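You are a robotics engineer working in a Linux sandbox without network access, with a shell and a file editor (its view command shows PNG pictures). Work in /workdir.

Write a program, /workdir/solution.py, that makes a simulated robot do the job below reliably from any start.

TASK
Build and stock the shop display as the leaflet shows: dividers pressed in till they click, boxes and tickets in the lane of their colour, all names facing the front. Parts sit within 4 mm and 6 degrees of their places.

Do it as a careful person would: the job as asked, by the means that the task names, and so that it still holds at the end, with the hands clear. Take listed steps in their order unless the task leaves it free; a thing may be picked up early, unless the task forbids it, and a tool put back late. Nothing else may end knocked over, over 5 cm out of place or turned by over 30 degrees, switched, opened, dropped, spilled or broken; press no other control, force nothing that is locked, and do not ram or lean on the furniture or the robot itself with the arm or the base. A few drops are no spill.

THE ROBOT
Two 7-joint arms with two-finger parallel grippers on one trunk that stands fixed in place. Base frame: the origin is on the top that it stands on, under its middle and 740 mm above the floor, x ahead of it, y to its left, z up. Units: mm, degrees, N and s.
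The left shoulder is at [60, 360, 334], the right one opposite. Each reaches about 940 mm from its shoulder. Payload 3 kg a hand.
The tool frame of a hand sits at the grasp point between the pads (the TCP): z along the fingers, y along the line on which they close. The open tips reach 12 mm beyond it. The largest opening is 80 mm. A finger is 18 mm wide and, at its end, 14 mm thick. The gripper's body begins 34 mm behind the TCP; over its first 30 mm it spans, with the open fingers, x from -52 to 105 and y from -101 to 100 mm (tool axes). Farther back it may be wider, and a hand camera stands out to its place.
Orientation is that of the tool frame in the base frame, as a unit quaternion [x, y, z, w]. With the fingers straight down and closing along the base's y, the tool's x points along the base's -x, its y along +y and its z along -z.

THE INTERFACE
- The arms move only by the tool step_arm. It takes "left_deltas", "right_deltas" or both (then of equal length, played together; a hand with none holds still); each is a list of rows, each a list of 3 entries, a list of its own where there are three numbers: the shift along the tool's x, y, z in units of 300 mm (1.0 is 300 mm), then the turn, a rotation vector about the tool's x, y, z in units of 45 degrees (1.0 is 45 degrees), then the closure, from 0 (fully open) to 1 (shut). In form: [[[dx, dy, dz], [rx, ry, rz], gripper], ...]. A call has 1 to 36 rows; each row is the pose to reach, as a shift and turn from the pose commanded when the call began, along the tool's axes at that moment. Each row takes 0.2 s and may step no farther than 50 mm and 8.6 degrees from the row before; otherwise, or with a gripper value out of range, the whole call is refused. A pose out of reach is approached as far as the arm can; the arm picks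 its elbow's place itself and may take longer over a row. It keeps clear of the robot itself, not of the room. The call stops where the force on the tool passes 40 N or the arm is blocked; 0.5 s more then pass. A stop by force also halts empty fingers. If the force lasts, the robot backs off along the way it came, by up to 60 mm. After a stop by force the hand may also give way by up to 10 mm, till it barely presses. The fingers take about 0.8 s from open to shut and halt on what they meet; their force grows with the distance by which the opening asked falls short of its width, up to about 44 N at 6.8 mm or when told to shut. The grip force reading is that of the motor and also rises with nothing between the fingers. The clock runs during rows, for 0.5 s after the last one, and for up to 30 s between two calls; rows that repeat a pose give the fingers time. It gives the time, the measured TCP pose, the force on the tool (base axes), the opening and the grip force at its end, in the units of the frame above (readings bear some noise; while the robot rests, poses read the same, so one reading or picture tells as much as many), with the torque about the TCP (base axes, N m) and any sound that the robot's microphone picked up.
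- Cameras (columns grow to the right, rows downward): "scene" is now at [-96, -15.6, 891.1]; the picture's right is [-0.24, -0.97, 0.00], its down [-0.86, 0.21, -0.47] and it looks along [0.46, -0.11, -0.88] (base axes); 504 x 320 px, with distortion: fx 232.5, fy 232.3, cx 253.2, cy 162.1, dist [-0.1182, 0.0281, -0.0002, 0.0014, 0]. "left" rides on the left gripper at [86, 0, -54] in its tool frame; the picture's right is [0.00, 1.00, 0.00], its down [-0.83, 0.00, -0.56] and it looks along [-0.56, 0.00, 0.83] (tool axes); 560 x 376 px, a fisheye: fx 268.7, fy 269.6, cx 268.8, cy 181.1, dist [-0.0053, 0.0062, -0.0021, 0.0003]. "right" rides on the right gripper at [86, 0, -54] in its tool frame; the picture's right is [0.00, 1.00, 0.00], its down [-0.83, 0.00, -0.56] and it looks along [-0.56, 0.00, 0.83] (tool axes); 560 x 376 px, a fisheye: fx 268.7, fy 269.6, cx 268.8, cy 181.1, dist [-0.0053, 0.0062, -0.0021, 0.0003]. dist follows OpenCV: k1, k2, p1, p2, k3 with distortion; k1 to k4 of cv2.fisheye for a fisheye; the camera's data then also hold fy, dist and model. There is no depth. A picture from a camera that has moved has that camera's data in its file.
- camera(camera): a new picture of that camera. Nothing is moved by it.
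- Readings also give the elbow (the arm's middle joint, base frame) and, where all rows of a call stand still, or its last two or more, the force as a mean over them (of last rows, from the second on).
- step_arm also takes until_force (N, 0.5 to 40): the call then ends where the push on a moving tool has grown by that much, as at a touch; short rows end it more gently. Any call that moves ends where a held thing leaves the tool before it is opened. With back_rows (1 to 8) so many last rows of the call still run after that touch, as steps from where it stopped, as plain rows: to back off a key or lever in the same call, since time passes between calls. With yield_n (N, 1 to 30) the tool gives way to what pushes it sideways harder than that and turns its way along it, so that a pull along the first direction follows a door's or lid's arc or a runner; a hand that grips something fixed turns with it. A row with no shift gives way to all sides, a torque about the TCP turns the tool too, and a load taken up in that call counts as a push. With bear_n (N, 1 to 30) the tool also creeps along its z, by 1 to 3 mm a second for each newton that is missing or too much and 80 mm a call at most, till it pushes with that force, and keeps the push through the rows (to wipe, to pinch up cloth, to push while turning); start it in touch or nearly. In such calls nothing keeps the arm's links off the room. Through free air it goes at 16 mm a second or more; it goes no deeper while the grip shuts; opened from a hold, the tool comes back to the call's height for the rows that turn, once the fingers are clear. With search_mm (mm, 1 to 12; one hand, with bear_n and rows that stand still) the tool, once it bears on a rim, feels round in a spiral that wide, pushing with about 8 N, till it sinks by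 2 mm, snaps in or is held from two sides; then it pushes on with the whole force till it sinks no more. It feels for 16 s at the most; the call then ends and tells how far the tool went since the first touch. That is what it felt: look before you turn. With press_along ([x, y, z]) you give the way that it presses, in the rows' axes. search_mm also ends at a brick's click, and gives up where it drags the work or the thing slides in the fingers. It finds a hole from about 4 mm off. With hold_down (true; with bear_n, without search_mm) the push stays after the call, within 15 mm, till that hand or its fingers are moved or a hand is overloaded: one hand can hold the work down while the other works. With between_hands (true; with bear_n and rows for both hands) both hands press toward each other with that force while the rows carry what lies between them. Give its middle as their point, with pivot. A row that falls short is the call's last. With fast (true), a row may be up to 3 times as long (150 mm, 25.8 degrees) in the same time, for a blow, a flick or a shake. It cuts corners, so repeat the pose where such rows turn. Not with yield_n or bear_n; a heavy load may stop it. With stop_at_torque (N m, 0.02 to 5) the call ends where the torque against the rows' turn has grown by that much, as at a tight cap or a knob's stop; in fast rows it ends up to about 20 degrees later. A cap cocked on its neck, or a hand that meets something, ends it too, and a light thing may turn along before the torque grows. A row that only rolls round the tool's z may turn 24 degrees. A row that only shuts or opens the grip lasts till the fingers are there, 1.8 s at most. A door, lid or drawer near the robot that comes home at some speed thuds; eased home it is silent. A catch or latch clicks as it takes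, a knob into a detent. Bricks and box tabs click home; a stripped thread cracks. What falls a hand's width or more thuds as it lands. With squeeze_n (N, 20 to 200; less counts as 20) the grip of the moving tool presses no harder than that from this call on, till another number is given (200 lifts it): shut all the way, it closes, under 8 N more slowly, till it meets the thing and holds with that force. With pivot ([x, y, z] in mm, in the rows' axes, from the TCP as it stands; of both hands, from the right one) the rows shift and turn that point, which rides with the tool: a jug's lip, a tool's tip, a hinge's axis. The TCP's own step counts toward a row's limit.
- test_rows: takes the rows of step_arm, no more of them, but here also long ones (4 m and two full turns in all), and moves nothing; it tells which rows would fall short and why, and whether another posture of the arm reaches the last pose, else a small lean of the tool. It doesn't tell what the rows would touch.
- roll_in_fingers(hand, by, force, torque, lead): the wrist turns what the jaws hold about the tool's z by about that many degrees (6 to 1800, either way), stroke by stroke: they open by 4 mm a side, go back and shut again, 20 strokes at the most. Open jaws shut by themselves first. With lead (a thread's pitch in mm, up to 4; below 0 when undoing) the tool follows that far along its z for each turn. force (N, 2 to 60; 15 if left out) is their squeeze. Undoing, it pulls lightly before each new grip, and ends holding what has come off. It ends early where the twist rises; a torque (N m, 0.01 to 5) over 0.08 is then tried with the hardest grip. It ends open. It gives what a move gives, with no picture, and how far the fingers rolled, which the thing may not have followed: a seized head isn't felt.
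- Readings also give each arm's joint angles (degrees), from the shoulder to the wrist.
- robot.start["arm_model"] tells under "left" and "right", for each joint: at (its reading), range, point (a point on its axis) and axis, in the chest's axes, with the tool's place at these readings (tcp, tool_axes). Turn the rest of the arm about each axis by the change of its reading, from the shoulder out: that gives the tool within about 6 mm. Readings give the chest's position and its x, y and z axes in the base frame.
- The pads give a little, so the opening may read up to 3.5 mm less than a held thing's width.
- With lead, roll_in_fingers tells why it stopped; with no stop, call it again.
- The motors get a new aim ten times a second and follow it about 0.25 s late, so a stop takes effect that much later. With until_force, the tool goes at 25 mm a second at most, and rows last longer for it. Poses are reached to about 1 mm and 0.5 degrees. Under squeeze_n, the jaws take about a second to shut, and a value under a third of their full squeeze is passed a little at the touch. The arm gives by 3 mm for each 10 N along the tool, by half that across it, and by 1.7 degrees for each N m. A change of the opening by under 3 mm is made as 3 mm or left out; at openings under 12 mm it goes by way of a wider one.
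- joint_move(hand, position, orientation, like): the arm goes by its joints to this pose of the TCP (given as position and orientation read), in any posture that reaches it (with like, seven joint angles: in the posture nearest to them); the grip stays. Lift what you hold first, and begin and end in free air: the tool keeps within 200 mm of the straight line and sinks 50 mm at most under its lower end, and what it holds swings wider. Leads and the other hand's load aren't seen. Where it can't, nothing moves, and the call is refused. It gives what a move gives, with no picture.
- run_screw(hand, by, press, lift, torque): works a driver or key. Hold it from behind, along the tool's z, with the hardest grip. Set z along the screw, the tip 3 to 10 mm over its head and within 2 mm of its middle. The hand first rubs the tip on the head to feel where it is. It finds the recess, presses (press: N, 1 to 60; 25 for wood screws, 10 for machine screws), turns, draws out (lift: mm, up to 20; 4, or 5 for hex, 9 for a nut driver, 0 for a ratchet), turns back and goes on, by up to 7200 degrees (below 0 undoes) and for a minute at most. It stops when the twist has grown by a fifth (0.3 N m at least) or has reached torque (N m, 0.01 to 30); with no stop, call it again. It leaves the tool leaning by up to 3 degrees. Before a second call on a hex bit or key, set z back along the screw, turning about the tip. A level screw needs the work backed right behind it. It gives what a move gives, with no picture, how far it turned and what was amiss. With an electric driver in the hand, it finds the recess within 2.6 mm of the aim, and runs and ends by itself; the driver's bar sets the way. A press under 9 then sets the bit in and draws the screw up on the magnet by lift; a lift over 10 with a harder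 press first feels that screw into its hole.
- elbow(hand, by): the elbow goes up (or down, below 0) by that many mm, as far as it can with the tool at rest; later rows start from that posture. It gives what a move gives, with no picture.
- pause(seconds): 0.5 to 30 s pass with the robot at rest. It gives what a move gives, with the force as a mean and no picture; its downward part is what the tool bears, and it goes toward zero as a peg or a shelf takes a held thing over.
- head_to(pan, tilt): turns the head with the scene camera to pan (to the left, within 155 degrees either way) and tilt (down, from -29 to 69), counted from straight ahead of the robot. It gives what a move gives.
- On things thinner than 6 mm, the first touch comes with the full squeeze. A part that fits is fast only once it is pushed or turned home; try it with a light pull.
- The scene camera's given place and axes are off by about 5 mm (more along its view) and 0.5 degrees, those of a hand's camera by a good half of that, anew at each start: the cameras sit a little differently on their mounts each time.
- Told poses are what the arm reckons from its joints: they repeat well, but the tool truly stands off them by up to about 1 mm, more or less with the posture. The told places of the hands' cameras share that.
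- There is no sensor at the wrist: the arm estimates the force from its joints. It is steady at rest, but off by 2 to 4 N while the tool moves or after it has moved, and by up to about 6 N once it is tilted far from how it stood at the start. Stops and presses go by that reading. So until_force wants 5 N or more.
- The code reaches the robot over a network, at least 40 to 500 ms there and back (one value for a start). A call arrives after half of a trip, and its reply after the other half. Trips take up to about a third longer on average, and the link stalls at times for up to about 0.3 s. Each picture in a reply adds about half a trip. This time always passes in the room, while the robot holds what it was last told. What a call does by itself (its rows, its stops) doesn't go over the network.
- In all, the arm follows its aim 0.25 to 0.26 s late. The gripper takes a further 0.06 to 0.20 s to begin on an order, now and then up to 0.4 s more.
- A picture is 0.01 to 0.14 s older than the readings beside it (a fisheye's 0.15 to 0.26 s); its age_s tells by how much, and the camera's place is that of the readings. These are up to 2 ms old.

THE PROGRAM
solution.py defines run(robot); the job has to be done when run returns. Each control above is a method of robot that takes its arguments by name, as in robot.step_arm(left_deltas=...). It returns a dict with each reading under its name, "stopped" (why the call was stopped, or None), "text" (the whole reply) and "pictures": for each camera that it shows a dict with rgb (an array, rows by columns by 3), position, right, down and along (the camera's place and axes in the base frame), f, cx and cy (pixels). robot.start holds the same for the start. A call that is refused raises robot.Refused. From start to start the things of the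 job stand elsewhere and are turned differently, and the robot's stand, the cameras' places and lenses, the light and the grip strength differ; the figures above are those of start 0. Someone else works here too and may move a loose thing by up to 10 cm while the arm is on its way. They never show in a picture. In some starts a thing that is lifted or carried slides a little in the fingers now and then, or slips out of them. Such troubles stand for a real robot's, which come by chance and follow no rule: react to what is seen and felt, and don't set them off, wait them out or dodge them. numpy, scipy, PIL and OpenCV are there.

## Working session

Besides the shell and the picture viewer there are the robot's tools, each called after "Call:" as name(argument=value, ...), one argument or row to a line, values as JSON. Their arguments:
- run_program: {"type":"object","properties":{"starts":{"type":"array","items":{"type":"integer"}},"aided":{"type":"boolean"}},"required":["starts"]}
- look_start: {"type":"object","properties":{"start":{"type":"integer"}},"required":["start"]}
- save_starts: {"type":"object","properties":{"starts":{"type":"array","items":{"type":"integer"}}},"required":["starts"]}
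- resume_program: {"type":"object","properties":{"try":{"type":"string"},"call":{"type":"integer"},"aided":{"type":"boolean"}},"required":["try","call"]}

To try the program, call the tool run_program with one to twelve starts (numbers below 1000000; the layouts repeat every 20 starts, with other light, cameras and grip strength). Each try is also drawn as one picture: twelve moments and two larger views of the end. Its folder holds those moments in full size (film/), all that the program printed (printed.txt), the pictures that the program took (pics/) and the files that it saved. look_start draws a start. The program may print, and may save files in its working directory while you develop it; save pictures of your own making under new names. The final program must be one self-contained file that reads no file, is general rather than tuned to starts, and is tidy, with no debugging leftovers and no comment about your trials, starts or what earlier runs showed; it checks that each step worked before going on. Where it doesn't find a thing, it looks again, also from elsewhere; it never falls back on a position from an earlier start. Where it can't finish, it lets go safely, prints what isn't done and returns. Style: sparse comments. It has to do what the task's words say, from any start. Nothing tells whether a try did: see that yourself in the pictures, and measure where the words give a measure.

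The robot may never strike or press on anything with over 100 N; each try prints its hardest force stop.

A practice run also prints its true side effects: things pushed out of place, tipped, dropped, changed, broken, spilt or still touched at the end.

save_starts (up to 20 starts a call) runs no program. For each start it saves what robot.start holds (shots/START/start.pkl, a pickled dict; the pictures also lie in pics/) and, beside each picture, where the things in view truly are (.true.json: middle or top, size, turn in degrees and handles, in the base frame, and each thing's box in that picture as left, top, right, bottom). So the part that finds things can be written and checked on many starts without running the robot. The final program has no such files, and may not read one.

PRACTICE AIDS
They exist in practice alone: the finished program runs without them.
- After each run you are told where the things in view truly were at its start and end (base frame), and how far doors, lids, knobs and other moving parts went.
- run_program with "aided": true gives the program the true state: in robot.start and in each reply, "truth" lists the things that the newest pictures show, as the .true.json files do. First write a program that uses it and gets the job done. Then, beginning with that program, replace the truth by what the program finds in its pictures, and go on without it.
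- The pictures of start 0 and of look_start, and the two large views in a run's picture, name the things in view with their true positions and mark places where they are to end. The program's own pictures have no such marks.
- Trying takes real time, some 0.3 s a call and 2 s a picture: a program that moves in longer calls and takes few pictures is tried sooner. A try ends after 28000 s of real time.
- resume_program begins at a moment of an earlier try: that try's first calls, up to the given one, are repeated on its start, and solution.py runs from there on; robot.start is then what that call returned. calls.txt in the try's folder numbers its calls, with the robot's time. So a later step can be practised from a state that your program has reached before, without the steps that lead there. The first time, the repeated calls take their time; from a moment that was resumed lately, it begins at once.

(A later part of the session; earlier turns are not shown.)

```bash
cd /workdir && cat src/d_plan.py src/zz_dev.py
```

```text
# ---------------------------------------------------------------- planning

class Grip:
    """A way to hold a part: the tool's pose in the part's frame, and the width between the pads.

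    The part is let go `drop` above its seat; the fingers go `sink` deeper than planned, down to the table.
    """

    def __init__(self, point, closing, approach, width, cost, drop=0.0, sink=0.0):
        self.pose = pose(point, np.c_[np.cross(closing, approach), closing, approach])
        self.width, self.cost, self.drop, self.sink = width, cost, drop, sink


def grips(axis, width, points, tilts, cost=0.0, lead=0.0, back=0.0):
    """Grips that close along an axis, best first. A lead toward the camera brings a long part's end into view."""
    return [Grip(point + lead * np.cross(flip * axis, -Z) + back * rot(axis * tilt) @ Z, flip * axis,
                 rot(axis * tilt) @ -Z, width, cost + 0.5 * i + 0.3 * j)
            for i, point in enumerate(points) for j, tilt in enumerate(tilts) for flip in (1, -1)]


def pinches(axis, width, points, approach):
    """Grips across the edges of a flat part; the points lie in the face that it rests on."""
    return [Grip(point - 14 * approach, flip * axis, approach, width, ROUGH + 0.3 * i, sink=2.3)
            for i, point in enumerate(np.array(points, float)) for flip in (1, -1)]


def body_room(shape, grip):
    body = Shape(hand(0).prisms[:len(BODY)])
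    return body.distance(carry(inv(grip.pose), shape.at)).min()


@lru_cache(None)
def hands_room(first, second):
    """The room between two hands that share a part, as they come, shut and go."""
    return min(hand(a.width + gap).distance(carry(inv(a.pose) @ backed(b.pose, back), hand(b.width + gap).at)).min()
               for a, b in ((first, second), (second, first)) for gap, back in ((0, 0), (16, 0), (16, 25), (16, 50)))


# A grip that costs this much only serves to bring a part to where it can be taken better.
ROUGH = 6
TILTS = (0, 15, -15, 30, -30, 45, -45, 60, -60)
ROUND = (90, -90, 68, -68, 112, -112, 45, -45, 135, -135, 158, -158)
RAIL_POINTS = (54, -54, 68, -68, 42, -42, 14, -14, 0)
GRIPS = {
    'divider': (grips(Y, 4, [(24, 0, 53)], (30, 20, 40, 10, 50, 0, -15, -30))
                + grips(Y, 4, [(-27, 0, 30), (-27, 0, 10)], ROUND, ROUGH)
                + [g for s in (1, -1) for x, width in ((-27, 48), (-10, 54), (-50.5, 25))
                   for g in pinches(Z, width, [(x, 2 * s, width / 2)], s * Y)]),
    'rail': (grips(X, 4, [(0, 0, 36.5)], TILTS[:5], lead=9) + grips(X, 4, [(0, 0, 33)], TILTS[:7], 2)
             + grips(X, 4, [(0, 54, 33), (0, -54, 33), (0, 75, 33), (0, -75, 33)], TILTS[:7], ROUGH)
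             + pinches(Z, 34, [(2, y, 17) for y in RAIL_POINTS], X)
             + pinches(rot(19.3 * Y) @ Z, 36, [(-7.6, y, 18.4) for y in RAIL_POINTS], rot(19.3 * Y) @ -X)),
    'panel': grips(X, 4, [(0, 0, 145)], TILTS[:5], lead=10),
    'box': (grips(X, 26, [(0, 0, 63)], TILTS) + grips(Y, 46, [(0, 0, 63)], TILTS, 1.5)
            + [g for axis, width in ((X, 26), (Y, 46))
               for g in grips(axis, width, [(0, 0, 22), (0, 0, 12), (0, 0, 34)], ROUND, ROUGH, back=5)]),
    'ticket': (grips(Y, 40, [(0, 0, 34)], TILTS + (52, -52), ROUGH)
               + grips(Y, 40, [(0, 0, 8)], ROUND, ROUGH + 2, back=7)
               + [g for s in (1, -1) for g in pinches(Y, 40, [(1.5 * s, 0, 19), (1.5 * s, 0, 11)], s * X)
                  + pinches(Z, 38, [(1.5 * s, 0, 19)], s * X)])}
# In its pocket a ticket leaves room for the fingertips only at its top: it drops the last bit.
GRIPS['ticket'] += [Grip((x, 0, 32) + 12 * rot(Y * tilt) @ Z, flip * Y, rot(Y * tilt) @ -Z, 40, cost - flip, 7.5)
                    for x, tilt, cost in ((-1.5, -14, 1.5), (-1.5, -20, 1.7), (-1.5, -30, 2), (-3.5, -8, 2.5))
                    for flip in (1, -1)]
GRIPS = {kind: [g for g in some if body_room(SHAPES[kind], g) > 0] for kind, some in GRIPS.items()}
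HOVER = {'divider': 50, 'rail': 45, 'panel': 75, 'box': 62, 'ticket': 36}


@dataclass(eq=False)
class Move:
    """One hand's share of a carry: how it holds the thing, from where and to where."""
    arm: Arm
    thing: Thing
    grip: Grip
    opening: float
    cost: float
    start: np.ndarray = None
    target: np.ndarray = None
    final: bool = False
    handed: bool = False


class Bench:
    """What is known about the table."""

    def __init__(self, arms):
        self.base, self.things, self.holders, self.furniture, self.barred = None, [], [], [], []
        self.fixed = [Thing('pole', np.eye(4))] + [
            Thing('column', pose(arm.shoulder * (1, 1, 0), rot(X * 90))) for arm in arms]
        self.phantoms = []
        self.cells = grid(np.arange(-160, 161, 4.0), np.arange(-440, 441, 4.0), [0])
        self.bare = np.zeros(len(self.cells))

    def lay_out(self, T):
        self.base, self.furniture = Thing('base', T), [Thing('furniture', T), Thing('board', T)]

    def move_base(self, change):
        for thing in [self.base] + [t for t in self.things if t.placed]:
            thing.pose = change @ thing.pose

    def others(self, *things):
        return [t for t in [self.base] + self.things if t not in things]

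    def loose(self, kind, colour):
        return [t for t in self.things if (t.kind, t.colour) == (kind, colour) and not t.placed]

    def note_bare(self, view):
        uv = view.project(carry(self.base.pose, self.cells))
        self.bare = np.maximum(self.bare, sample(cv2.erode(view.likeness('wood') * view.open, None), uv))

    def note_holder(self, thing):
        """A thin part that is found standing square on the board stands in a holder."""
        kind, base = thing.kind + ' holder', self.base.pose
        if kind in SHAPES and thing.upright and thing.pose[2, 3] < BOARD + 4 and abs(skew(thing.pose, base)) < 10:
            if thing.kind == 'ticket':
                thing.pose = twist(np.r_[0, 0, 0, -skew(thing.pose, base) * Z], thing.middle) @ thing.pose
            place = pose(at_height(thing.pose, BOARD)[:3, 3], base[:3, :3])
            known = [h for h in self.holders if np.linalg.norm(h.pose - place) < 30 or h.kind == kind == 'panel holder']
            if not known:
                self.holders.append(Thing(kind, place))
            elif thing.kind != 'panel' and not thing.handled:
                known[0].pose = place

    def room(self, shape, T, without=()):
        """The distance from a shape at T to everything else, up to 25 mm."""
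        points, back = carry(T, shape.at), inv(T)
        room = min(25, points[:, 2].min() + 1)
        for thing in self.fixed + self.furniture + self.barred + self.holders + self.others(*without):
            if thing.shape.distance(carry(inv(thing.pose) @ T, shape.middle)) > shape.radius + 25:
                continue
            for body, at in ((thing.shape, carry(inv(thing.pose), points)),
                             (shape, carry(back @ thing.pose, thing.shape.at))):
                near = at[((at > body.lo - 25) & (at < body.hi + 25)).all(1)]
                if len(near):
                    room = min(room, body.distance(near).min())
        return room

    def hand_room(self, thing, tool, opening):
        """The room for a hand that comes down on the thing."""
        room = 25
        for height in (0, 20, 50, 90):
            room = min(room, self.room(hand(opening), raised(tool, height), [thing]))
            if room < 0:
                break
        return room

    def paths(self, arm, start, goal, opening, load=None, hold=None):
        """Ways up, across at the lowest safe height, and down. Where it is tight, the hand turns in the open."""
        def room(T):
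            free = self.room(hand(round(opening / 4) * 4 + 4), T, [load])
            return min(free, self.room(load.shape, T @ inv(hold), [load])) if load else free

        def clear(poses, margin, ease):
            return all(room(T) > (min(margin, ends) if np.linalg.norm(places - T[:2, 3], axis=1).min() < ease else margin)
                       for A, B in pairwise(poses) for T in arm.line(A, B, 25))

        low, high = sorted((start[2, 3], goal[2, 3]))
        ends, places = min(room(start), room(goal)) - 1.5, np.array([start[:2, 3], goal[:2, 3]])
        over, under = np.arange(high, max(high, 340) + 1, 15), np.arange(low, high - 20, 20)
        detours = [[pose((self.base.middle[0] + 40, y, 0), T[:3, :3]) for T, y in zip((start, goal), ys)]
                   for ys in ((), [places[:, 1].mean()] * 2, places[:, 1])]
        for (margin, ease), via, heights in product(((12, 0), (4, 0), (4, 80)), detours, (over, under)):
            for height in heights:
                corners = [at_height(T, height) for T in (start, *via, goal)]
                across = [arm.outward(T) for T in corners[:1] + [
                    T for A, B in pairwise(corners) for T in arm.line(A, B, 70, 30)]]
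                if (clear(across, margin, ease) and clear([start, across[0]], margin, np.inf)
                        and clear([across[-1], goal], margin, np.inf)):
                    yield across[:1] + across + across[-1:] + [goal, goal]
                    break

    def vantage(self, arm, target, yaw, down, distance):
        """A pose from which the hand's camera sees the target, as near to the wished one as can be."""
        changes = grid([0, 20, -20, 45, -45, 90, -90], [0, 10, -10, 20, -20], [0, 40, 80, -30])
        screens = [t for t in self.things if t.kind == 'panel' and t.distance(target) > 10]
        for turn, dip, back in sorted(changes, key=lambda c: np.abs(c) @ (1, 1.5, 0.5)):
            T = aimed(target, yaw + turn, down + dip, distance + back)
            sight = np.linspace(target, (T @ MOUNT)[:3, 3], 60)
            if (arm.reaches(T) and arm.stretch(T) > 228 and self.room(hand(80), T) > 15
                    and (distance > 200 or all(t.distance(sight).min() > 3 for t in screens))):
                return T
        return None

    def spots(self, thing, near, margin):
        """Bare places on the board for a thing to stand in, nearest first."""
        taken = self.cells[self.bare < 0.5]
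        places = [pose((x, y, 0), rot(Z * yaw))
                  for x, y, yaw in grid(range(-100, 101, 25), range(-330, 331, 30), range(0, 360, 30))]
        for T in sorted(places, key=lambda T: np.linalg.norm(carry(self.base.pose, T[:3, 3]) - near)):
            if not (np.abs(carry(inv(T), taken)[:, :2]) < thing.shape.hi[:2] + margin).all(1).any():
                T = self.base.pose @ T
                if all(self.room(thing.shape, shifted(T, Z * z), [thing]) > 8 for z in (10, 45, 80, 115)):
                    yield T

    def stands(self, thing):
        """Where the thing can stand upright to be taken anew, nearest first."""
        if thing.kind in ('box', 'rail'):
            return self.spots(thing, thing.middle, 12)
        free = [h.pose for h in self.holders if h.kind == thing.kind + ' holder'
                and all(np.linalg.norm((t.pose - h.pose)[:3, 3]) > 15 for t in self.others(thing))]
        return [T @ pose(R=rot(Z * yaw)) for T in sorted(free, key=lambda T: np.linalg.norm(T[:3, 3] - thing.middle))
                for yaw in (0, 180)]


class Planner:
    """A plan is a list of moves. Between two of them the thing changes hands, or stands somewhere for a new grip."""

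    def __init__(self, bench, arms):
        self.bench, self.arms = bench, arms
        self.doubts = Counter()

    def effort(self, arm, grip, T):
        return grip.cost / 2 + self.doubts[arm, grip] + arm.strain(T @ grip.pose)

    def takes(self, arm, thing, grip, start):
        """The move with which the arm can take the thing from the start, if it can."""
        tool = start @ grip.pose
        if abs(tool[2, 1]) < 0.75 and arm.reaches(tool) and arm.reaches(arm.outward(raised(tool, 50))):
            room, opening = max((min(self.bench.hand_room(thing, tool, grip.width + 2 * gap), gap - 2),
                                 grip.width + 2 * gap) for gap in (10, 5))
            if room > 1.5:
                cost = self.effort(arm, grip, start) - 0.5 * room + 3 * abs(tool[2, 1])
                return Move(arm, thing, grip, opening, cost, start=start)
        return None

    def leaves(self, arm, thing, grip, goal, final):
        """The move with which the arm can leave the thing at the goal, if it can."""
        target = shifted(goal, Z * grip.drop * final)
        tool = target @ grip.pose
        blind = thing.kind == 'ticket' and thing.plain < 0.25 and grip.pose[0, 0] > 0
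        fitting = (grip.cost < ROUGH and not blind if final else not grip.sink) and self.doubts[arm, grip] < 2
        if fitting and arm.reaches(tool) and arm.reaches(raised(tool, HOVER[thing.kind])):
            room = self.bench.hand_room(thing, tool, grip.width + 10)
            if room > (0.8 if final else 3):
                cost = self.effort(arm, grip, goal) - 0.4 * min(room, 5)
                return Move(arm, thing, grip, grip.width + 16, cost, target=target, final=final)
        return None

    def beginnings(self, thing, start, rough):
        moves = (self.takes(arm, thing, grip, start) for arm in self.arms for grip in GRIPS[thing.kind]
                 if (rough or grip.cost < ROUGH) and self.doubts[arm, grip] < 2)
        return list(filter(None, moves))

    def endings(self, thing, goal, final):
        moves = (self.leaves(arm, thing, grip, goal, final) for arm in self.arms for grip in GRIPS[thing.kind])
        return list(filter(None, moves))

    def direct(self, beginnings, goal, final):
        """Plans in which one hand carries the thing to the goal, best first."""
        pairs = ((a, self.leaves(a.arm, a.thing, a.grip, goal, final)) for a in beginnings)
        moves = [replace(a, target=b.target, final=final, cost=a.cost + b.cost) for a, b in pairs if b]
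        return ([move] for move in sorted(moves, key=lambda move: move.cost))

    def passing(self, beginnings, goal, final):
        """Plans in which one hand takes the thing and gives it to the other, best first."""
        endings = self.endings(beginnings[0].thing, goal, final) if beginnings else []
        pairs = [(a, b) for a, b in product(beginnings, endings)
                 if a.arm is not b.arm and 55 < angle(a.grip.pose[:3, 2], b.grip.pose[:3, 2]) < 125]
        for a, b in sorted(pairs, key=lambda pair: pair[0].cost + pair[1].cost):
            if hands_room(a.grip, b.grip) > 3.5:
                for T in islice(self.meetings(a.thing, {a.arm: a.grip, b.arm: b.grip}), 2):
                    yield [replace(a, target=T, handed=True), replace(b, start=T)]

    def meetings(self, thing, holds):
        """Poses in the air in which both hands can hold the thing, each leaning to its own side."""
        left, right = (holds[arm].pose for arm in self.arms)
        up, across = -unit(left[:3, 2] + right[:3, 2]), unit(right[:3, 2] - left[:3, 2])
        turned = pose(R=np.array([np.cross(across, up), across, up])) @ pose(-(left + right)[:3, 3] / 2)
        middle = self.bench.base.middle[1]
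        sides = sorted((190, 0, -190), key=lambda y: abs(middle + y - thing.middle[1]))
        for z, y, yaw in grid([130, 180, 230, 280], sides, [0, 30, -30]):
            T = pose((390, middle + y, z), rot(Z * yaw)) @ turned
            tools = [(arm, backed(T @ grip.pose, back)) for arm, grip in holds.items() for back in (0, 70)]
            if (all(arm.reaches(tool) and arm.roll(tool) < 130 for arm, tool in tools)
                    and all(self.bench.room(hand(64), tool, [thing]) > 20 for _, tool in tools)
                    and self.bench.room(thing.shape, T, [thing]) > 20):
                yield T

    def routes(self, thing, start, goal, way, stops):
        """Plans that begin in that way and stand the thing down so many times before the goal."""
        beginnings = self.beginnings(thing, start, stops > 0 or way != self.direct)
        if not stops:
            yield from way(beginnings, goal, True)
            return
        for stand in islice(self.bench.stands(thing), 60 if beginnings else 0):
            firsts = list(islice(way(beginnings, stand, False), 2))
            for rest in islice(self.routes(thing, stand, goal, self.direct, stops - 1), 2 if firsts else 0):
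                yield from (first + rest for first in firsts)

    def by_sliding(self, thing, *route):
        """Slides of the panel along its holder that make room for such a route, best first."""
        moves = []
        for panel in self.bench.loose('panel', 'panel'):
            start, beginnings = panel.pose, self.beginnings(panel, panel.pose, False)
            holder = next((h.pose for h in self.bench.holders if h.kind == 'panel holder'), start)
            for shift in (0, 50, -50, 75, -75, 100, -100, 115, 130):
                target = shifted(start, holder[:3, 1] * (shift - (start - holder)[:3, 3] @ holder[:3, 1]))
                if np.linalg.norm(target - start) < 20 or self.bench.room(PANEL, shifted(target, Z * 20), [panel]) < 3:
                    continue
                panel.pose = target
                after = next(self.routes(thing, thing.pose, *route), None)
                panel.pose = start
                for move, in islice(self.direct(beginnings, target, False), 2 if after else 0):
                    moves.append(replace(move, cost=sum(m.cost for m in after) + abs(shift) / 200))
        return ([move] for move in sorted(moves, key=lambda move: move.cost))

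    def by_dragging(self, thing, goal):
        """Drags under the shut fingertips that leave the thing lying where it can be taken better, best first."""
        bench, options = self.bench, []
        for bearing, length in grid(range(0, 360, 20), (30, 65, 100)):
            way = rot(Z * bearing) @ X * length
            if all(bench.room(thing.shape, shifted(thing.pose, way * t + 4 * Z), [thing]) > 2
                   for t in np.linspace(0.15, 1, 8)):
                beginnings = self.beginnings(thing, laid_flat(thing.at(shifted(thing.pose, way)), True).pose, True)
                options.append((length / 50 - len(beginnings) - 20 * any(self.passing(beginnings, goal, True)), way))
        top = np.r_[thing.middle[:2], thing.heights[1] + 12]
        for _, way in sorted(options, key=lambda option: option[0]):
            for arm, yaw in product(self.arms, range(0, 360, 30)):
                tools = [pose(top + t * way, hand_turn(yaw)) for t in (0, 0.5, 1)]
                if all(arm.reaches(T) and bench.hand_room(thing, T, 0) > 1.5 for T in tools):
                    point, closing, approach = (inv(thing.pose) @ tools[0])[:3, [3, 1, 2]].T
                    yield [Move(arm, thing, Grip(point, closing, approach, 0, 0), 20, 0, thing.pose,
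                                shifted(thing.pose, way))]

    def plans(self, things, goal):
        """Ways to bring one of the things to the goal, the simplest first."""
        kind = things[0].kind
        for way, stops in product((self.direct, self.passing), range(3 if kind == 'ticket' else 2)):
            for thing in things:
                yield from islice(self.routes(thing, thing.pose, goal, way, stops), 16)
            if kind != 'panel':
                yield from self.by_sliding(things[0], goal, way, stops)
        for thing in things:
            if not thing.upright:
                yield from islice(self.by_dragging(thing, goal), 40)

# ---- dev hook
import pickle as _pickle, traceback as _tb
np.set_printoptions(precision=2, suppress=True, linewidth=200, legacy='1.25')
_run = run
_spy = None
def note(*a):
    with open('notes.txt', 'a') as f: print(f'[{len(_spy.log) - 1}]', *a, file=f)
def truth(t):
    tr = [x for x in _spy.log[-1][2].get('truth', []) if x['name'].endswith(t.kind)]
    if not tr: return ''
    x = min(tr, key=lambda x: np.linalg.norm(t.middle - x['centre']))
    return f"<err {(t.middle - x['centre']).round(1)} yaw {(heading(t.pose) - x['yaw'] - 90 + 180) % 360 - 180:.0f} tilt {x['tilt']}>"
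class _Spy:
    def __init__(s, r): s._r = r; s.start = r.start; s.Refused = r.Refused; s.log = [('start', {}, r.start)]
    def __getattr__(s, n):
        def f(**k):
            try: out = getattr(s._r, n)(**k)
            except s.Refused as e:
                s.log.append((n, k, {'refused': str(e), 'pictures': {}})); note('REFUSED', n, str(e)[:200]); raise
            keep = {a: b for a, b in out.items() if a != 'pictures'}
            keep['pictures'] = {c: {a: (b if a != 'rgb' else cv2.imencode('.png', b)[1]) for a, b in p.items()} for c, p in out['pictures'].items()}
            s.log.append((n, k, keep))
            if out.get('stopped') and 'as much as was asked' not in out['stopped']: note('STOP', out['stopped'])
            if n == 'test_rows' and 'short' in out['text']: note('TEST', out['text'][:130])
            if 'right_elbow' in out:
                s.last = out
                if out['right_elbow'][1] < -450: note('WIDE', out['right_elbow'], out['right_joint angles'])
            return out
        return f
def run(robot):
    global _spy
    _spy = _Spy(robot)
    try: _run(_spy)
    except SystemExit: pass
    finally: _pickle.dump(_spy.log, open('log.pkl', 'wb'))
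_snaps = []
_RESUME = None
_ARM = ('mount_error', 'wood', 'base', 'aim', 'asked')
def _dump(job):
    b = job.bench; f = lambda t: dict({k: v for k, v in vars(t).items() if k != 'shape'}, framed=t.shape is FRAMED_RAIL)
    return _pickle.dumps(dict(base=f(b.base), things=[f(t) for t in b.things], holders=[f(t) for t in b.holders], fixed=[f(t) for t in b.fixed], furniture=[f(t) for t in b.furniture], bare=b.bare.astype(np.float16),
        arms=[{k: getattr(a, k) for k in _ARM} for a in job.arms], active=job.arms.index(job.active), done=job.done))
def _restore(job, s):
    s = _pickle.loads(s); b = job.bench
    def g(d):
        t = Thing(d['kind'], d['pose'], d['colour'], FRAMED_RAIL if d.get('framed') else None); vars(t).update(d); return t
    b.base = g(s['base']); b.bare = s['bare'].astype(float)
    for k in ('things', 'holders'): setattr(b, k, [g(d) for d in s[k]])
    b.furniture = [Thing('furniture', b.base.pose), Thing('board', b.base.pose)]
    for a, d in zip(job.arms, s['arms']): d.pop('home', 0); vars(a).update(d)
    job.active = job.arms[s['active']]; job.done = s.get('done', [])
_install, _ready, _next, _play, _bring = Job.complete, Job.get_ready, Job.next_plan, Arm.play, Job.bring
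_DROPS = globals().get('_DROPS', {})
_drop = dict(left=None, n=0, rng=None, picks=None)
def _inst(job, stage):
    k = STAGES.index(stage)
    if _RESUME and k > _RESUME[2]: raise SystemExit
    try: _install(job, stage)
    except Trouble as t: note('GAVE UP', k, t); raise
def _snap(job, tag):
    _snaps.append((tag, len(_spy.log) - 1 + (_RESUME[3] if _RESUME else 0), _dump(job))); _pickle.dump(_snaps, open('snaps.pkl', 'wb'))
_find, _around = Job.find, Job.look_around
def _fnd(job, *a):
    _snap(job, len(_spy.log) - 1); return _find(job, *a)
def _arnd(job, point, *a):
    _snap(job, ('around', len(_spy.log) - 1, point)); return _around(job, point, *a)
def _nxt(job, things, goal):
    t0 = __import__('time').time(); plan = _next(job, things, goal)
    note('plan', [(str(m.thing), m.arm.name, m.grip.pose[:3, 3].round().tolist(), m.grip.width, m.target[:3, 3].round().tolist()) for m in plan], round(__import__('time').time() - t0))
    return plan
def _rdy(job):
    if _RESUME:
        _restore(job, __import__('zlib').decompress(__import__('base64').b64decode(_RESUME[1])))
        if _RESUME[4] is not None: job.look_around(np.array(_RESUME[4]))
    else: _ready(job)
def _brng(job, arm, T):
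    if _drop['rng'] is None:
        _drop['rng'] = rng = np.random.default_rng(int(100 * sum(_spy.start['left_position']) + _spy.start['time']))
        _drop['picks'] = {k: int(rng.integers(n)) for k, n in _DROPS.items()}
    k = arm.load.kind
    if k in _drop['picks']:
        if _drop['picks'][k] == 0: _drop['left'] = _drop['rng'].uniform(70, 160)
        _drop['picks'][k] -= 1
    try: _bring(job, arm, T)
    finally: _drop['left'] = None
def _ply(arm, path, **o):
    if _drop['left'] is not None and arm.load:
        p = arm.aim[:3, 3]
        for i, T in enumerate(path):
            _drop['left'] -= np.linalg.norm(T[:3, 3] - p); p = T[:3, 3]
            if _drop['left'] < 0:
                _drop['left'] = None; _play(arm, path[:i + 1], touching=True); a = arm.asked
                arm.asked = arm.width + 12; _play(arm, [arm.aim] * 4, touching=True); arm.asked = a; _play(arm, [arm.aim] * 2, touching=True)
                note('DROPPED', str(arm.load), arm.tool[:3, 3]); raise Trouble('the held thing left the tool')
    return _play(arm, path, **o)
Job.complete, Job.get_ready, Job.find, Job.look_around, Job.next_plan, Job.bring, Arm.play = _inst, _rdy, _fnd, _arnd, _nxt, _brng, _ply
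```

```bash
cd /workdir && sed -n 1,300p src/e_job.py
```

```text
# ---------------------------------------------------------------- the job

KIT = ([('panel', 'panel', 1)] + [('box', c, 2) for c in LANES] + [('ticket', c, 1) for c in LANES]
       + [('divider', 'divider', 4), ('rail', 'rail', 1)])
# The leaflet's stages. Each step is a kind of part, its colour, and its place on the base.
STAGES = [[('divider', 'divider', (0, y, 9)) for y in SLOTS],
          [('rail', 'rail', (-42, 0, 9))],
          [('box', c, (-23, y, 21)) for c, y in reversed(LANES.items())],
          [('box', c, (20.3, y, 44.5)) for c, y in reversed(LANES.items())],
          [('panel', 'panel', (42, 0, 9))],
          [('ticket', c, (-45.7, LANES[c], 13)) for c in ('orange', 'teal', 'purple')]]
# Where to look for the kit, from the base: target, heading, pitch and distance of the camera.
SURVEY = {'left': [((20, 240), -130, 55, 290), ((20, 260), -200, 60, 280), ((10, 300), 0, 80, 260),
                   ((10, 190), 20, 70, 260)],
          'right': [((-40, -200), 0, 85, 290), ((0, -320), 0, 75, 300), ((60, -270), 120, 65, 330),
                    ((70, -200), 0, 90, 290)]}
# Parts are aimed toward a chamfer or wall to slide on; a divider lands front first, so its catch takes the push.
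BIAS = {'rail': pose(0.7 * X), 'panel': pose(-0.7 * X), 'ticket': pose(1.6 * X, rot(-5.5 * Y)), 'box': np.eye(4),
        'divider': pose(R=rot(-0.9 * Y))}
SIDEWAYS = [(0, 0), (0, 0.9), (0, -0.9), (0, 1.8), (0, -1.8), (1, 0.4), (1, -0.4), (-1, 0.4), (-1, -0.4),
            (0, 2.7), (0, -2.7), (1, 1.3), (1, -1.3), (-1, 1.3), (-1, -1.3)]
NUDGES = {'rail': SIDEWAYS, 'panel': SIDEWAYS[:1] + SIDEWAYS, 'divider': SIDEWAYS[:9],
          'box': [(0, 0), (0, 0), (0, 2), (0, -2)],
          'ticket': [(0, 0), (0.8, 0), (-0.8, 0), (0, 1.5), (0, -1.5), (1.6, 0), (-1.6, 0)]}
STAND_NUDGES = {'ticket': [(x, 0) for x in (0, 1.2, -1.2, 2.4, -2.4)], 'divider': [(0, 0), (0, 1.5), (0, -1.5)],
                'panel': [(0, 0), (0, 0), (1.5, 0), (-1.5, 0)], 'box': [(0, 0)], 'rail': [(0, 0)]}
SQUEEZE = {'box': 20, 'ticket': 20}
# A part that stops less than this above its seat is in: on a stand, and in the display.
SHORT = {'divider': (9, 4.5), 'rail': (25, 9), 'panel': (9, 8), 'box': (25, 15), 'ticket': (7, 2.5)}
LONG, DEEP = ('rail', 'panel'), ('divider', 'box', 'panel')


class Job:
    def __init__(self, robot):
        self.robot = robot
        self.left, self.right = self.arms = [Arm(robot, 'left'), Arm(robot, 'right')]
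        self.bench = Bench(self.arms)
        self.planner = Planner(self.bench, self.arms)
        self.active, self.done = None, []

    # Getting about

    def follow(self, arm, goal):
        for path in self.bench.paths(arm, arm.aim, goal, max(arm.opening, arm.asked), arm.load, arm.hold):
            if arm.manages(path[1:-3] + [goal]):
                return arm.play(arm.through(path))
        raise Blocked(f'no free way for the {arm.name} hand')

    def swing(self, arm, goal):
        if np.linalg.norm(arm.aim - goal) > 1:
            if arm.aim[2, 3] < 275:
                try:
                    self.follow(arm, arm.above(arm.aim))
                except Blocked:
                    self.follow(arm, arm.outward(at_height(arm.aim, 300)))
            arm.swing(goal)

    def engage(self, arm, goal=None):
        """One arm works at a time. It turns toward a far goal by its joints: straight moves let the elbow sag."""
        if self.active not in (None, arm):
            self.swing(self.active, self.active.home)
        self.active = arm
        if goal is not None and not arm.load:
            turn = arm.bearing(arm.above(goal)) - arm.bearing(arm.above(arm.aim))
            if arm.sag > 25 or abs(turn) > 30 or arm.bearing(arm.aim) > 120:
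                self.swing(arm, arm.above(goal))

    def travel(self, arm, goal):
        self.engage(arm, goal)
        self.follow(arm, goal)

    def look(self, arm):
        view = arm.look()
        if arm.wood is not None:
            self.bench.note_bare(view)
        return view

    def tour(self, arm, wishes):
        """Takes those of the wished views that the arm can get to."""
        views = []
        for wish in wishes:
            goal = self.bench.vantage(arm, *wish)
            if goal is not None:
                with suppress(Blocked):
                    self.travel(arm, goal)
                    views.append(self.look(arm))
        return views

    # Finding things

    def find_base(self):
        for arm in self.arms:
            arm.move(at_height(arm.aim, 320))
            arm.swing(arm.aloft(20 * arm.side))
        for pan, tilt in ((None, None), (0, 62), (25, 55), (-25, 55)):
            if pan is not None:
                self.robot.head_to(pan=pan, tilt=tilt)
            T = spot_base(View(self.robot.camera(camera='scene')['pictures']['scene']))
            if T is not None:
                return self.bench.lay_out(T)
        raise Trouble('the base is not in sight')

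    def calibrate(self, arm):
        """Finds the base and the error of the camera's mount together, from three sides."""
        bench = self.bench
        for turn in (0, 20, -20):
            target = bench.base.pose[:3, 3] + 25 * Z
            views = self.tour(arm, [(target, turn - arm.side * yaw, down, 200)
                                    for yaw, down in ((0, 85), (90, 55), (180, 65))])
            arm.mount_error = np.eye(4)
            base = fit(bench.base, views[:1], [], [9, 9, 0.01, 0.01, 0.01, 4], 3)
            for searches in (2, 0):
                base = fit(base, views, [], [3, 3, 0.5, 0.1, 0.1, 0.7], searches, arm)
            note('calibrate', arm.name, base.pose[:3, 3], base.quality, arm.mount_error[:3, 3])
            if len(views) == 3 and base.quality > 0.6:
                arm.base = base.pose
                bench.lay_out(base.pose)
                ring = carry(base.pose, grid(np.arange(-90, 91, 10), [-125, -115, 115, 125], [0]))
                arm.wood = np.median(np.concatenate(
                    [sample(v.hue, v.project(ring[v.shows(ring, [base])])) for v in views]), 0)[:2]
                for view in views:
                    bench.note_bare(view)
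                return views
        raise Trouble('the base cannot be made out')

    def take_stock(self, views, lo, hi, kinds=GRIPS):
        """Checks the known parts against the views, and looks between lo and hi for those that are missing."""
        bench = self.bench
        for thing in [t for t in bench.things if not t.placed]:
            if ((thing.middle > lo) & (thing.middle < hi))[:2].all() and self.is_gone(thing, views):
                note('gone', str(thing))
                bench.things.remove(thing)
        for kind, colour, count in KIT:
            missing = count - sum((t.kind, t.colour) == (kind, colour) for t in bench.things)
            if missing and kind in kinds:
                found = detect(kind, colour, views, bench.others(), bench.fixed + bench.furniture[:1], lo, hi, missing)
                bench.things += [t for t in found if t.quality > 0.7
                                 or all(np.linalg.norm(t.middle - place) > 15 for place in bench.phantoms)]
        for thing in bench.things:
            if thing.kind in PRINT and not thing.placed and thing.plain < 0.25:
                thing.plain = read_print(thing, views, bench.others(thing))
            bench.note_holder(thing)
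        note('stock', [(str(t), t.middle.round(), round(heading(t.pose)), round(t.quality, 2), round(t.plain, 2)) for t in bench.things if not t.placed and ((t.middle > lo) & (t.middle < hi))[:2].all()])

    def is_gone(self, thing, views):
        seen = fit(thing, views, self.bench.others(thing), looseness(thing) / 2)
        return seen.seen > 30 and seen.quality < 0.3

    def survey(self, arm, views, kinds):
        centre = self.bench.base.pose
        wishes = [(carry(centre, (*at, 20)), *how) for at, *how in SURVEY[arm.name]]
        views = views + self.tour(arm, wishes)
        corners = carry(centre, grid([-170, 210], [-110 * arm.side, 470 * arm.side], [0]))
        self.take_stock(views, corners.min(0), corners.max(0), kinds)

    def nearer_arm(self, point):
        return self.left if point[1] > self.bench.base.middle[1] + 90 else self.right

    def study(self, thing, arm=None):
        """Close views of a thing's two faces."""
        across = thing.pose[:3, 1 if thing.kind != 'divider' or not thing.upright else 0]
        yaw = np.degrees(np.arctan2(-across[0], across[1]))
        return self.tour(arm or self.nearer_arm(thing.middle),
                         [(thing.middle, yaw + turn, down, 170) for turn, down in ((15, 55), (165, 55), (-60, 70))])

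    def find_front(self, thing):
        views, others = self.study(thing), self.bench.others(thing)
        seen = settle(thing, views, others)
        if thing.kind in PRINT:
            seen.plain = read_print(seen, views, others)
        note('front', str(thing), thing.plain, seen.plain, seen.quality, rotvec(seen.pose @ inv(thing.pose)), truth(seen))
        if seen.plain < min(thing.plain, 0.25):
            seen = fit(thing, views, others, looseness(thing), 2)
        if seen.quality > 0.4:
            thing.pose, thing.shape, thing.plain = seen.pose, seen.shape, max(seen.plain, thing.plain)
        thing.studied = True

    def look_around(self, point, distance=240):
        """Takes stock near a point, from three sides."""
        arm = self.nearer_arm(point)
        target = np.r_[point[:2], 30]
        middle = arm.split(pose(target, DOWN))
        views = self.tour(arm, [(target, middle[1] - middle[2] + turn, down, distance)
                                for turn, down in ((-110, 65), (0, 75), (110, 65))])
        if views:
            self.take_stock(views, target - 170, target + 170)
        return views

    def track_base(self, arm):
        """Finds the base again, in case it has been pushed."""
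        bench = self.bench
        views = self.tour(arm, [(bench.base.middle, -arm.side * yaw, 60, 200) for yaw in (0, 90, 180)])
        base = fit(bench.base.at(arm.base), views, bench.things, [6, 6, 0.01, 0.01, 0.01, 3], 3)
        note('track', base.pose[:3, 3] - arm.base[:3, 3], rotvec(base.pose @ inv(arm.base)), base.quality, base.seen)
        if base.quality > 0.55:
            change = base.pose @ inv(arm.base)
            bench.move_base(change)
            for each in self.arms:
                each.base = change @ each.base

    def get_ready(self):
        self.find_base()
        self.bench.barred = [Thing('unseen', self.bench.base.pose)]
        for arm, kinds in ((self.left, ('box', 'ticket')), (self.right, GRIPS)):
            self.survey(arm, self.calibrate(arm)[:1], kinds)
        self.bench.barred = []

    def find(self, kind, colour):
        for attempt in range(5):
            found = self.bench.loose(kind, colour)
            for thing in found:
                if not thing.studied and (thing.plain < 0.25 or thing.handled):
                    self.find_front(thing)
            if found:
                return found
            side = 1 if kind in ('box', 'ticket') else -1
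            self.look_around(carry(self.bench.base.pose, [(-50, 230 * side, 0), (60, 250 * side, 0), (60, 0, 0),
                                                          (0, -220 * side, 0), (-60, 0, 0)][attempt]), 220)
        raise Trouble('it is nowhere to be seen')

    # Handling

    def workable(self, move):
        """Whether there is a way for the move that the arm can follow."""
        arm, grip = move.arm, move.grip
        start, end = (T @ grip.pose for T in (move.start, move.target))
        high, lifted = arm.outward(raised(start, 55)), shifted(start, 22 * Z)
        self.engage(arm, high)
        if not grip.width:
            return arm.manages([high, start, end])
        if not arm.manages([high, start]):
            return False
        hover = end if move.handed else shifted(end, Z * HOVER[move.thing.kind])
        paths = self.bench.paths(arm, lifted, hover, grip.width, move.thing, grip.pose)
        return any(arm.manages([high, lifted, *path[1:-3], hover, end, arm.outward(raised(end, 55))])
                   for path in islice(paths, 3))

    def next_plan(self, things, goal):
        things = sorted(things, key=lambda t: (not t.upright, np.linalg.norm(t.middle - goal[:3, 3])))
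        for plan in self.planner.plans(things, goal):
            if all(self.workable(move) for move in reversed(plan)):
                return plan[:1 + plan[0].handed]
        raise Trouble('no hand can get at it')

    def approach(self, move):
        """Brings the hand over a thing, and checks that it and its neighbours are where they were."""
        arm, thing, grip, bench = move.arm, move.thing, move.grip, self.bench
        arm.asked = move.opening
        for _ in range(3):
            tool = thing.pose @ grip.pose
            depth = max(thing.heights[1] - tool[2, 3], 0)
            self.travel(arm, arm.outward(raised(tool, depth + 38)))
            views = [self.look(arm)]
            seen = fit(thing, views, bench.others(thing), looseness(thing) / 2)
            note('pick', str(thing), arm.name, grip.pose[:3, 3], rotvec(tool @ inv(pose(R=DOWN))).round(), 'moved', seen.middle - thing.middle, rotvec(seen.pose @ inv(thing.pose)), round(seen.quality, 2), round(seen.seen), truth(seen))
            if seen.quality < 0.45:
                seen = fit(thing, views + self.study(thing, arm), bench.others(thing), looseness(thing), 2)
                if seen.quality < 0.45:
                    bench.things.remove(thing)
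                    raise Trouble(f'the {thing} is not where it was')
                self.travel(arm, arm.outward(raised(seen.pose @ grip.pose, depth + 38)))
            shift = np.linalg.norm(seen.middle - thing.middle)
            thing.pose = seen.pose
            bench.note_holder(thing)
            if shift < 4:
                break
        for other in bench.others(thing, bench.base):
            if not other.placed and other.distance(thing.middle) < 150 and self.is_gone(other, views):
                bench.things.remove(other)
                raise Trouble(f'the {other} is not where it was')
        arm.move(raised(thing.pose @ grip.pose, depth + 18))

    def drag(self, move):
        arm, thing = move.arm, move.thing
        way = (move.target - move.start)[:3, 3]
        arm.grip(0)
        arm.move(at_height(arm.aim, thing.heights[0] + 8), until_force=7, touching=True)
        note('drag', str(thing), way, arm.tool[:3, 3], arm.force, truth(thing))
        arm.move(shifted(arm.aim, way), step=5, bear_n=9, touching=True)
        arm.aim = arm.tool
        arm.move(arm.outward(raised(arm.aim, 60)), step=15, touching=True)
        thing.pose = laid_flat(thing.at(shifted(thing.pose, way)), True).pose
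        note('dragged', arm.tool[:3, 3], truth(thing))
        self.look_around(thing.middle, 190)

    def grasp(self, move):
        arm, thing, grip = move.arm, move.thing, move.grip
        tool = backed(thing.pose @ grip.pose, -grip.sink)
        for _ in range(2):
            arm.move(tool, until_force=9, touching=True)
            if np.linalg.norm((arm.tool - tool)[:3, 3]) < 2.5:
                break
        else:
            raise Trouble(f'the fingers met something beside the {thing}')
        arm.grip(0, squeeze_n=SQUEEZE.get(thing.kind, 200))
        note('grasp', str(thing), arm.name, grip.width, arm.opening, arm.force, truth(thing))
        if not max(grip.width - 4.5, 1.5) < arm.opening < grip.width + 3:
            if arm.opening < 1.5 and thing.quality < 0.7 and not thing.handled:
```

```bash
cd /workdir && sed -n 301,600p src/e_job.py
```

```text
                self.bench.things.remove(thing)
                self.bench.phantoms.append(thing.middle)
            arm.grip(move.opening)
            raise Trouble(f'the fingers missed the {thing}')
        # The pads square the part up and centre it.
        off = inv(thing.pose @ grip.pose) @ arm.tool
        arm.hold = grip.pose @ pose(off[:3, 3] * (1, 0, 1), rot(Y * rotvec(off)[1]))
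        arm.load, arm.width, arm.origin, arm.heard = thing, arm.opening, None, ''
        thing.shape, thing.handled, thing.studied = SHAPES[thing.kind], True, False

    def bring(self, arm, T):
        """Lifts the load and carries it to T."""
        arm.move(shifted(arm.aim, Z * 22), step=10)
        self.travel(arm, T @ arm.hold)
        if not arm.holds():
            raise Trouble(f'the {arm.load} slipped out')
        arm.load.pose = arm.tool @ inv(arm.hold)

    def hand_over(self, giving, taking):
        giver, taker, thing, bench = giving.arm, taking.arm, giving.thing, self.bench
        self.bring(giver, giving.target)
        bench.barred = [Thing('hand', giver.tool, shape=hand(round(giver.opening)))]
        self.active, taker.asked = taker, taking.opening
        try:
            self.travel(taker, backed(thing.pose @ taking.grip.pose, 55))
            views, others = [self.look(taker)], bench.others(thing) + bench.barred
            seen = fit(thing, views, others, twists_about(thing.shape.middle, np.eye(3), [1.5] * 6))
            note('pass', str(thing), taker.name, taking.grip.pose[:3, 3], seen.middle - thing.middle, rotvec(seen.pose @ inv(thing.pose)), round(seen.quality, 2), round(seen.seen), truth(seen), truth(thing))
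            if seen.quality > 0.5:
                thing.pose = seen.pose
                if thing.kind == 'ticket' and thing.plain < 0.25:
                    thing.plain = read_print(seen, views, others)
                    turn = inv(thing.pose) @ seen.pose
                    if not np.allclose(turn, np.eye(4)):
                        giver.hold, giver.origin = inv(turn) @ giver.hold, giver.origin @ turn
                        raise Trouble(f'the {thing} is the other way round')
            taker.move(backed(thing.pose @ taking.grip.pose, 35))
            self.grasp(taking)
        finally:
            spare, self.active = (giver, taker) if taker.load else (taker, giver)
            bench.barred, spare.load = [], None
            spare.grip(min(spare.opening + 14, 80))
            away = backed(spare.aim, 70)
            spare.move(away, spare.outward(at_height(away, max(away[2, 3], 280))), step=20, touching=True)
            spare.swing(spare.home)

    def check_hold(self, arm, view, short):
        """Measures how a long load sits in the fingers, and whether one that stopped short had only slid down."""
        if not arm.holds():
            raise Trouble(f'the {arm.load} slipped out')
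        load, others = arm.load, self.bench.others(arm.load)
        load.pose = arm.tool @ inv(arm.hold)
        note('held', str(load), truth(load))
        freedom = twists_about(arm.hold[:3, 3], arm.hold[:3, :3], [1.5, 0.3, 1.2, 0.3, 2, 0.3])
        seen = fit(load, [view], others, freedom)
        slid = fit(load.at(shifted(load.pose, -Z * short)), [view], others, freedom)
        note('hold', str(load), *[((t.middle - load.middle).round(1).tolist(), rotvec(t.pose @ inv(load.pose)).round().tolist(), round(t.quality, 2), round(t.evidence)) for t in (seen, slid)])
        if 0 < short < 26 and load.kind in DEEP and slid.quality > max(seen.quality + 0.15, 0.6):
            load.pose = slid.pose
        elif load.kind in LONG and seen.quality > 0.5:
            load.pose = seen.pose
        arm.hold = inv(load.pose) @ arm.tool

    def sight(self, arm, view, target):
        """The target, corrected by where this view shows the base."""
        bench = self.bench
        base = fit(bench.base.at(arm.base), [view], bench.things, [0.7, 0.7, 0.5, 0.1, 0.1, 0.2], 0)
        note('base', base.pose[:3, 3] - arm.base[:3, 3], rotvec(base.pose), round(base.quality, 2), round(base.seen))
        if base.seen > 120 and base.quality < 0.3:
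            raise Misfit('the base has moved')
        return base.pose @ inv(bench.base.pose) @ target

    def put(self, arm, target, final):
        kind = arm.load.kind
        self.bring(arm, shifted(target, Z * HOVER[kind]))
        short, snapping = 0, final and kind == 'divider'
        for nudge in NUDGES[kind] if final else STAND_NUDGES[kind]:
            view = self.look(arm)
            self.check_hold(arm, view, short)
            seat = self.sight(arm, view, target) @ BIAS[kind] if final else target
            short = self.lower(arm, seat @ pose((*nudge, 0)), final)
            clicked = snapping and short < 26 and self.press(arm, 22)
            if clicked or short < SHORT[kind][final]:
                break
            arm.move(shifted(arm.aim, Z * (target[2, 3] + HOVER[kind] - (arm.aim @ inv(arm.hold))[2, 3])), step=12)
        else:
            raise Misfit(f'the {arm.load} does not go in')
        self.let_go(arm, seat)
        if snapping and not clicked:
            self.press_divider(arm, seat)
        if final and kind == 'ticket':
            self.straighten(arm, seat @ inv(BIAS[kind]))

    def lower(self, arm, seat, final):
        """Feels the load down, and tells how far above its seat it stops."""
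        kind, tool = arm.load.kind, seat @ arm.hold
        hanging = kind == 'ticket' and final
        if hanging:
            ahead = shifted(tool, -4 * seat[:3, 0])
            arm.move(shifted(ahead, Z * HOVER[kind]))
            arm.move(shifted(ahead, Z * 9), until_force=8)
        arm.move(shifted(tool, Z * (9 if hanging else 18 if kind == 'ticket' else HOVER[kind])), touching=hanging)
        for _ in range(4):
            before = arm.tool[2, 3]
            touched = arm.move(shifted(tool, -Z * (0 if hanging else 5)), step=1.2 if kind == 'ticket' else 35,
                               until_force=6 if kind == 'ticket' else 7, touching=True)
            short = arm.tool[2, 3] - tool[2, 3]
            note('lower', kind, touched, round(short, 1), arm.force, arm.heard)
            if short < min(SHORT[kind][final], 6) or before - arm.tool[2, 3] < 3 or 'snap' in arm.heard:
                break
        return short

    def press(self, arm, force):
        """Pushes down harder and harder until something clicks."""
        for _ in range(14):
            if 'snap' in arm.heard or 'click' in arm.heard or arm.force[2] > force:
                break
            arm.move(shifted(arm.aim, -Z * (2 if arm.force[2] < 26 else 1)), touching=True)
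            note('press', arm.tool[2, 3], arm.force, arm.heard)
        return 'snap' in arm.heard or 'click' in arm.heard

    def press_divider(self, arm, seat):
        """Presses on the middle of the divider's top edge with the shut fingertips."""
        R = arm.aim[:3, :3]
        tip = max((R @ (x, 0, 12) for x in (-9, 9)), key=lambda p: p @ seat[:3, :3] @ (0.34, 0, -1))
        arm.grip(0)
        for x in (0, -8, 8):
            tool = pose(carry(seat, (x, 0, 55 + 0.34 * x)) - tip, R)
            arm.move(shifted(tool, 25 * Z))
            arm.move(shifted(tool, -3 * Z), until_force=7)
            clicked = self.press(arm, 34)
            arm.move(arm.outward(shifted(tool, 45 * Z)), step=15)
            if clicked:
                return
        raise Trouble('the divider does not click')

    def straighten(self, arm, seat):
        """Tips a ticket that has dropped into its pocket back against the rail, with the shut fingertips."""
        R, back = seat[:3, :3] @ arm.hold[:3, :3], seat[:3, 0]
        tip = max((R @ (x, 0, 12) for x in (-9, 9)), key=lambda p: p @ back)
        tool = pose(carry(seat, (-0.8, 0, 26)) - tip, R)
        ahead = shifted(tool, -9 * back)
        arm.move(shifted(ahead, 25 * Z))
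        arm.grip(0)
        arm.move(ahead, step=10)
        arm.move(tool, ahead, shifted(ahead, 40 * Z), step=4, touching=True)

    def let_go(self, arm, rest=None):
        if arm.force[2] > 4:
            arm.move(shifted(arm.aim, Z * min(arm.force[2] / 3.3 - 0.5, 8)), touching=True)
        arm.load.pose = arm.tool @ inv(arm.hold) if rest is None else rest
        arm.grip(max(arm.width + 10, 14))
        arm.load = None
        arm.move(raised(arm.aim, 25), arm.outward(raised(arm.aim, 55)), step=15, touching=True)

    def slide(self, arm, target):
        """Slides the panel along its holder, upright; where a notch catches, it tries a little to one side."""
        start = arm.load.pose
        way = (target - start)[:3, 3] * (1, 1, 0)
        end, foot = shifted(arm.aim, way), carry(start, 7 * Z)
        origin = twist(np.r_[1.5 * Z, rotvec(pose(R=self.bench.base.pose[:3, :3]) @ inv(start))], foot) @ arm.aim
        for side, yaw in ((0, 0), (2, 0), (-2, 0), (0, 1), (0, -1), (4, 0), (-4, 0), (1.5, 1.5), (-1.5, -1.5), (0, 0)):
            line = shifted(origin, side * start[:3, 0]) @ pose(R=rot(origin[2, :3] * yaw))
            done = (arm.tool - line)[:3, 3] @ unit(way)
            arm.move(shifted(line, unit(way) * max(done - 5, 0)), touching=True)
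            if not arm.move(shifted(line, way), until_force=9, touching=True):
                arm.move(end, touching=True)
                return self.let_go(arm)
            note('slide caught', side, arm.tool[:3, 3])
        self.let_go(arm)
        raise Trouble('the panel does not slide')

    def confirm(self, thing, goal, views):
        """Checks that a part sits at its goal; before saying no, it looks more closely."""
        for closely in (False, True):
            views = views + self.study(thing) if closely else views
            expected = thing.at(goal)
            seen = fit(expected, views, self.bench.others(thing), looseness(expected) / 2, 1 + closely)
            note('confirm', str(thing), seen.middle - expected.middle, rotvec(seen.pose @ inv(goal)), round(seen.quality, 2), round(seen.seen), truth(seen), truth(thing.at(goal)))
            if seen.quality > 0.35 and seen.sits_at(goal, 3 + 0.5 * closely):
                thing.pose = goal
                return
        thing.placed = False
        thing.pose = seen.pose
        if seen.quality < 0.35:
            self.bench.things.remove(thing)
        raise Misfit(f'the {thing} does not sit right')

    def advance(self, plan, kind, goal):
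        """Carries out a plan; True if that puts a part in its place."""
        arm, thing = plan[-1].arm, plan[-1].thing
        self.approach(plan[0])
        if not plan[0].grip.width:
            self.drag(plan[0])
            return False
        self.grasp(plan[0])
        plan[0].arm.origin = thing.pose
        if thing.kind != kind:
            self.slide(arm, plan[0].target)
            return False
        if len(plan) > 1:
            self.hand_over(*plan)
        self.put(arm, plan[-1].target, plan[-1].final)
        if plan[-1].final:
            self.confirm(thing, goal, [self.look(arm)])
            thing.placed = True
        return plan[-1].final

    def complete(self, stage):
        """Does the steps of a stage. One that gives trouble waits till the others have made room."""
        failures, tries, doubts = Counter(), Counter(), {step: Counter() for step in stage}
        while steps := [step for step in stage if step not in self.done]:
            step = min(steps, key=lambda s: failures[s] + 2 * all(not t.upright for t in self.bench.loose(*s[:2])))
            kind, colour, place = step
            goal, plan, self.planner.doubts = self.bench.base.pose @ pose(place), [], doubts[step]
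            tries[step] += 1
            if failures[step] >= 7 or tries[step] > 14:
                raise Trouble(f'too many attempts with the {Thing(kind, None, colour)} failed')
            note('STEP', step, tries[step])
            try:
                things = self.find(kind, colour)
                home = next((t for t in things if t.sits_at(goal, 3.5) and kind != 'divider'), None)
                if home:
                    home.placed = True
                else:
                    plan = self.next_plan(things, goal)
                if home or self.advance(plan, kind, goal):
                    self.done.append(step)
            except Trouble as trouble:
                note('TROUBLE', trouble)
                print(f'Trouble with the {Thing(kind, None, colour)}: {trouble}.')
                failures[step] += 1 if plan else 2
                for move in plan:
                    doubts[step][move.arm, move.grip] += 1 if isinstance(trouble, Blocked) else 0.5
                with suppress(Trouble):
                    self.empty_hand()
                if isinstance(trouble, Misfit):
                    with suppress(Trouble):
                        self.track_base(self.active)
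                suspects = [move.thing for move in plan] + self.bench.loose(kind, colour) + [self.bench.base]
                with suppress(Trouble):
                    self.look_around(suspects[0].middle)

    def empty_hand(self):
        """Sets down what is still held, back in its place or on a bare spot, and lifts the hand."""
        arm, thing = self.active, self.active.load
        arm.play([arm.aim], touching=True)
        if thing and arm.holds() and arm.origin is not None:
            with suppress(Trouble):
                self.put(arm, arm.origin, False)
        if arm.load and arm.holds():
            self.set_down(arm)
        if arm.load:
            thing.pose, arm.load = arm.tool @ inv(arm.hold), None
            self.bench.things.remove(thing)
        arm.move(arm.outward(raised(arm.aim, 50)), step=15, touching=True)

    def set_down(self, arm):
        thing, bench = arm.load, self.bench
        lean = laid_flat(thing.at(arm.tool @ inv(arm.hold) if arm.origin is None else arm.origin))
        stance = np.eye(4) if arm.origin is None else at_height(pose(R=lean.pose[:3, :3]), lean.pose[2, 3] - BOARD)
        for spot in (spot for margin in (35, 12) for spot in bench.spots(thing, arm.tool[:3, 3], margin)):
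            tool = spot @ stance @ arm.hold
            if arm.reaches(tool) and bench.hand_room(thing, tool, round(arm.width) + 10) > 0:
                with suppress(Trouble):
                    self.bring(arm, shifted(spot @ stance, 40 * Z))
                break
        if arm.holds():
            arm.move(at_height(arm.aim, 12), until_force=7, touching=True)
            self.let_go(arm)


def run(robot):
    job = Job(robot)
    try:
        job.get_ready()
        for stage in STAGES:
            job.complete(stage)
        print('The display is built and stocked.')
    except Trouble as trouble:
        left = [str(Thing(step[0], None, step[1])) for stage in STAGES for step in stage if step not in job.done]
        print(f'Stopped: {trouble}. Not done: {", ".join(left)}.')
    if job.active:
        with suppress(Trouble):
            job.swing(job.active, job.active.home)
```

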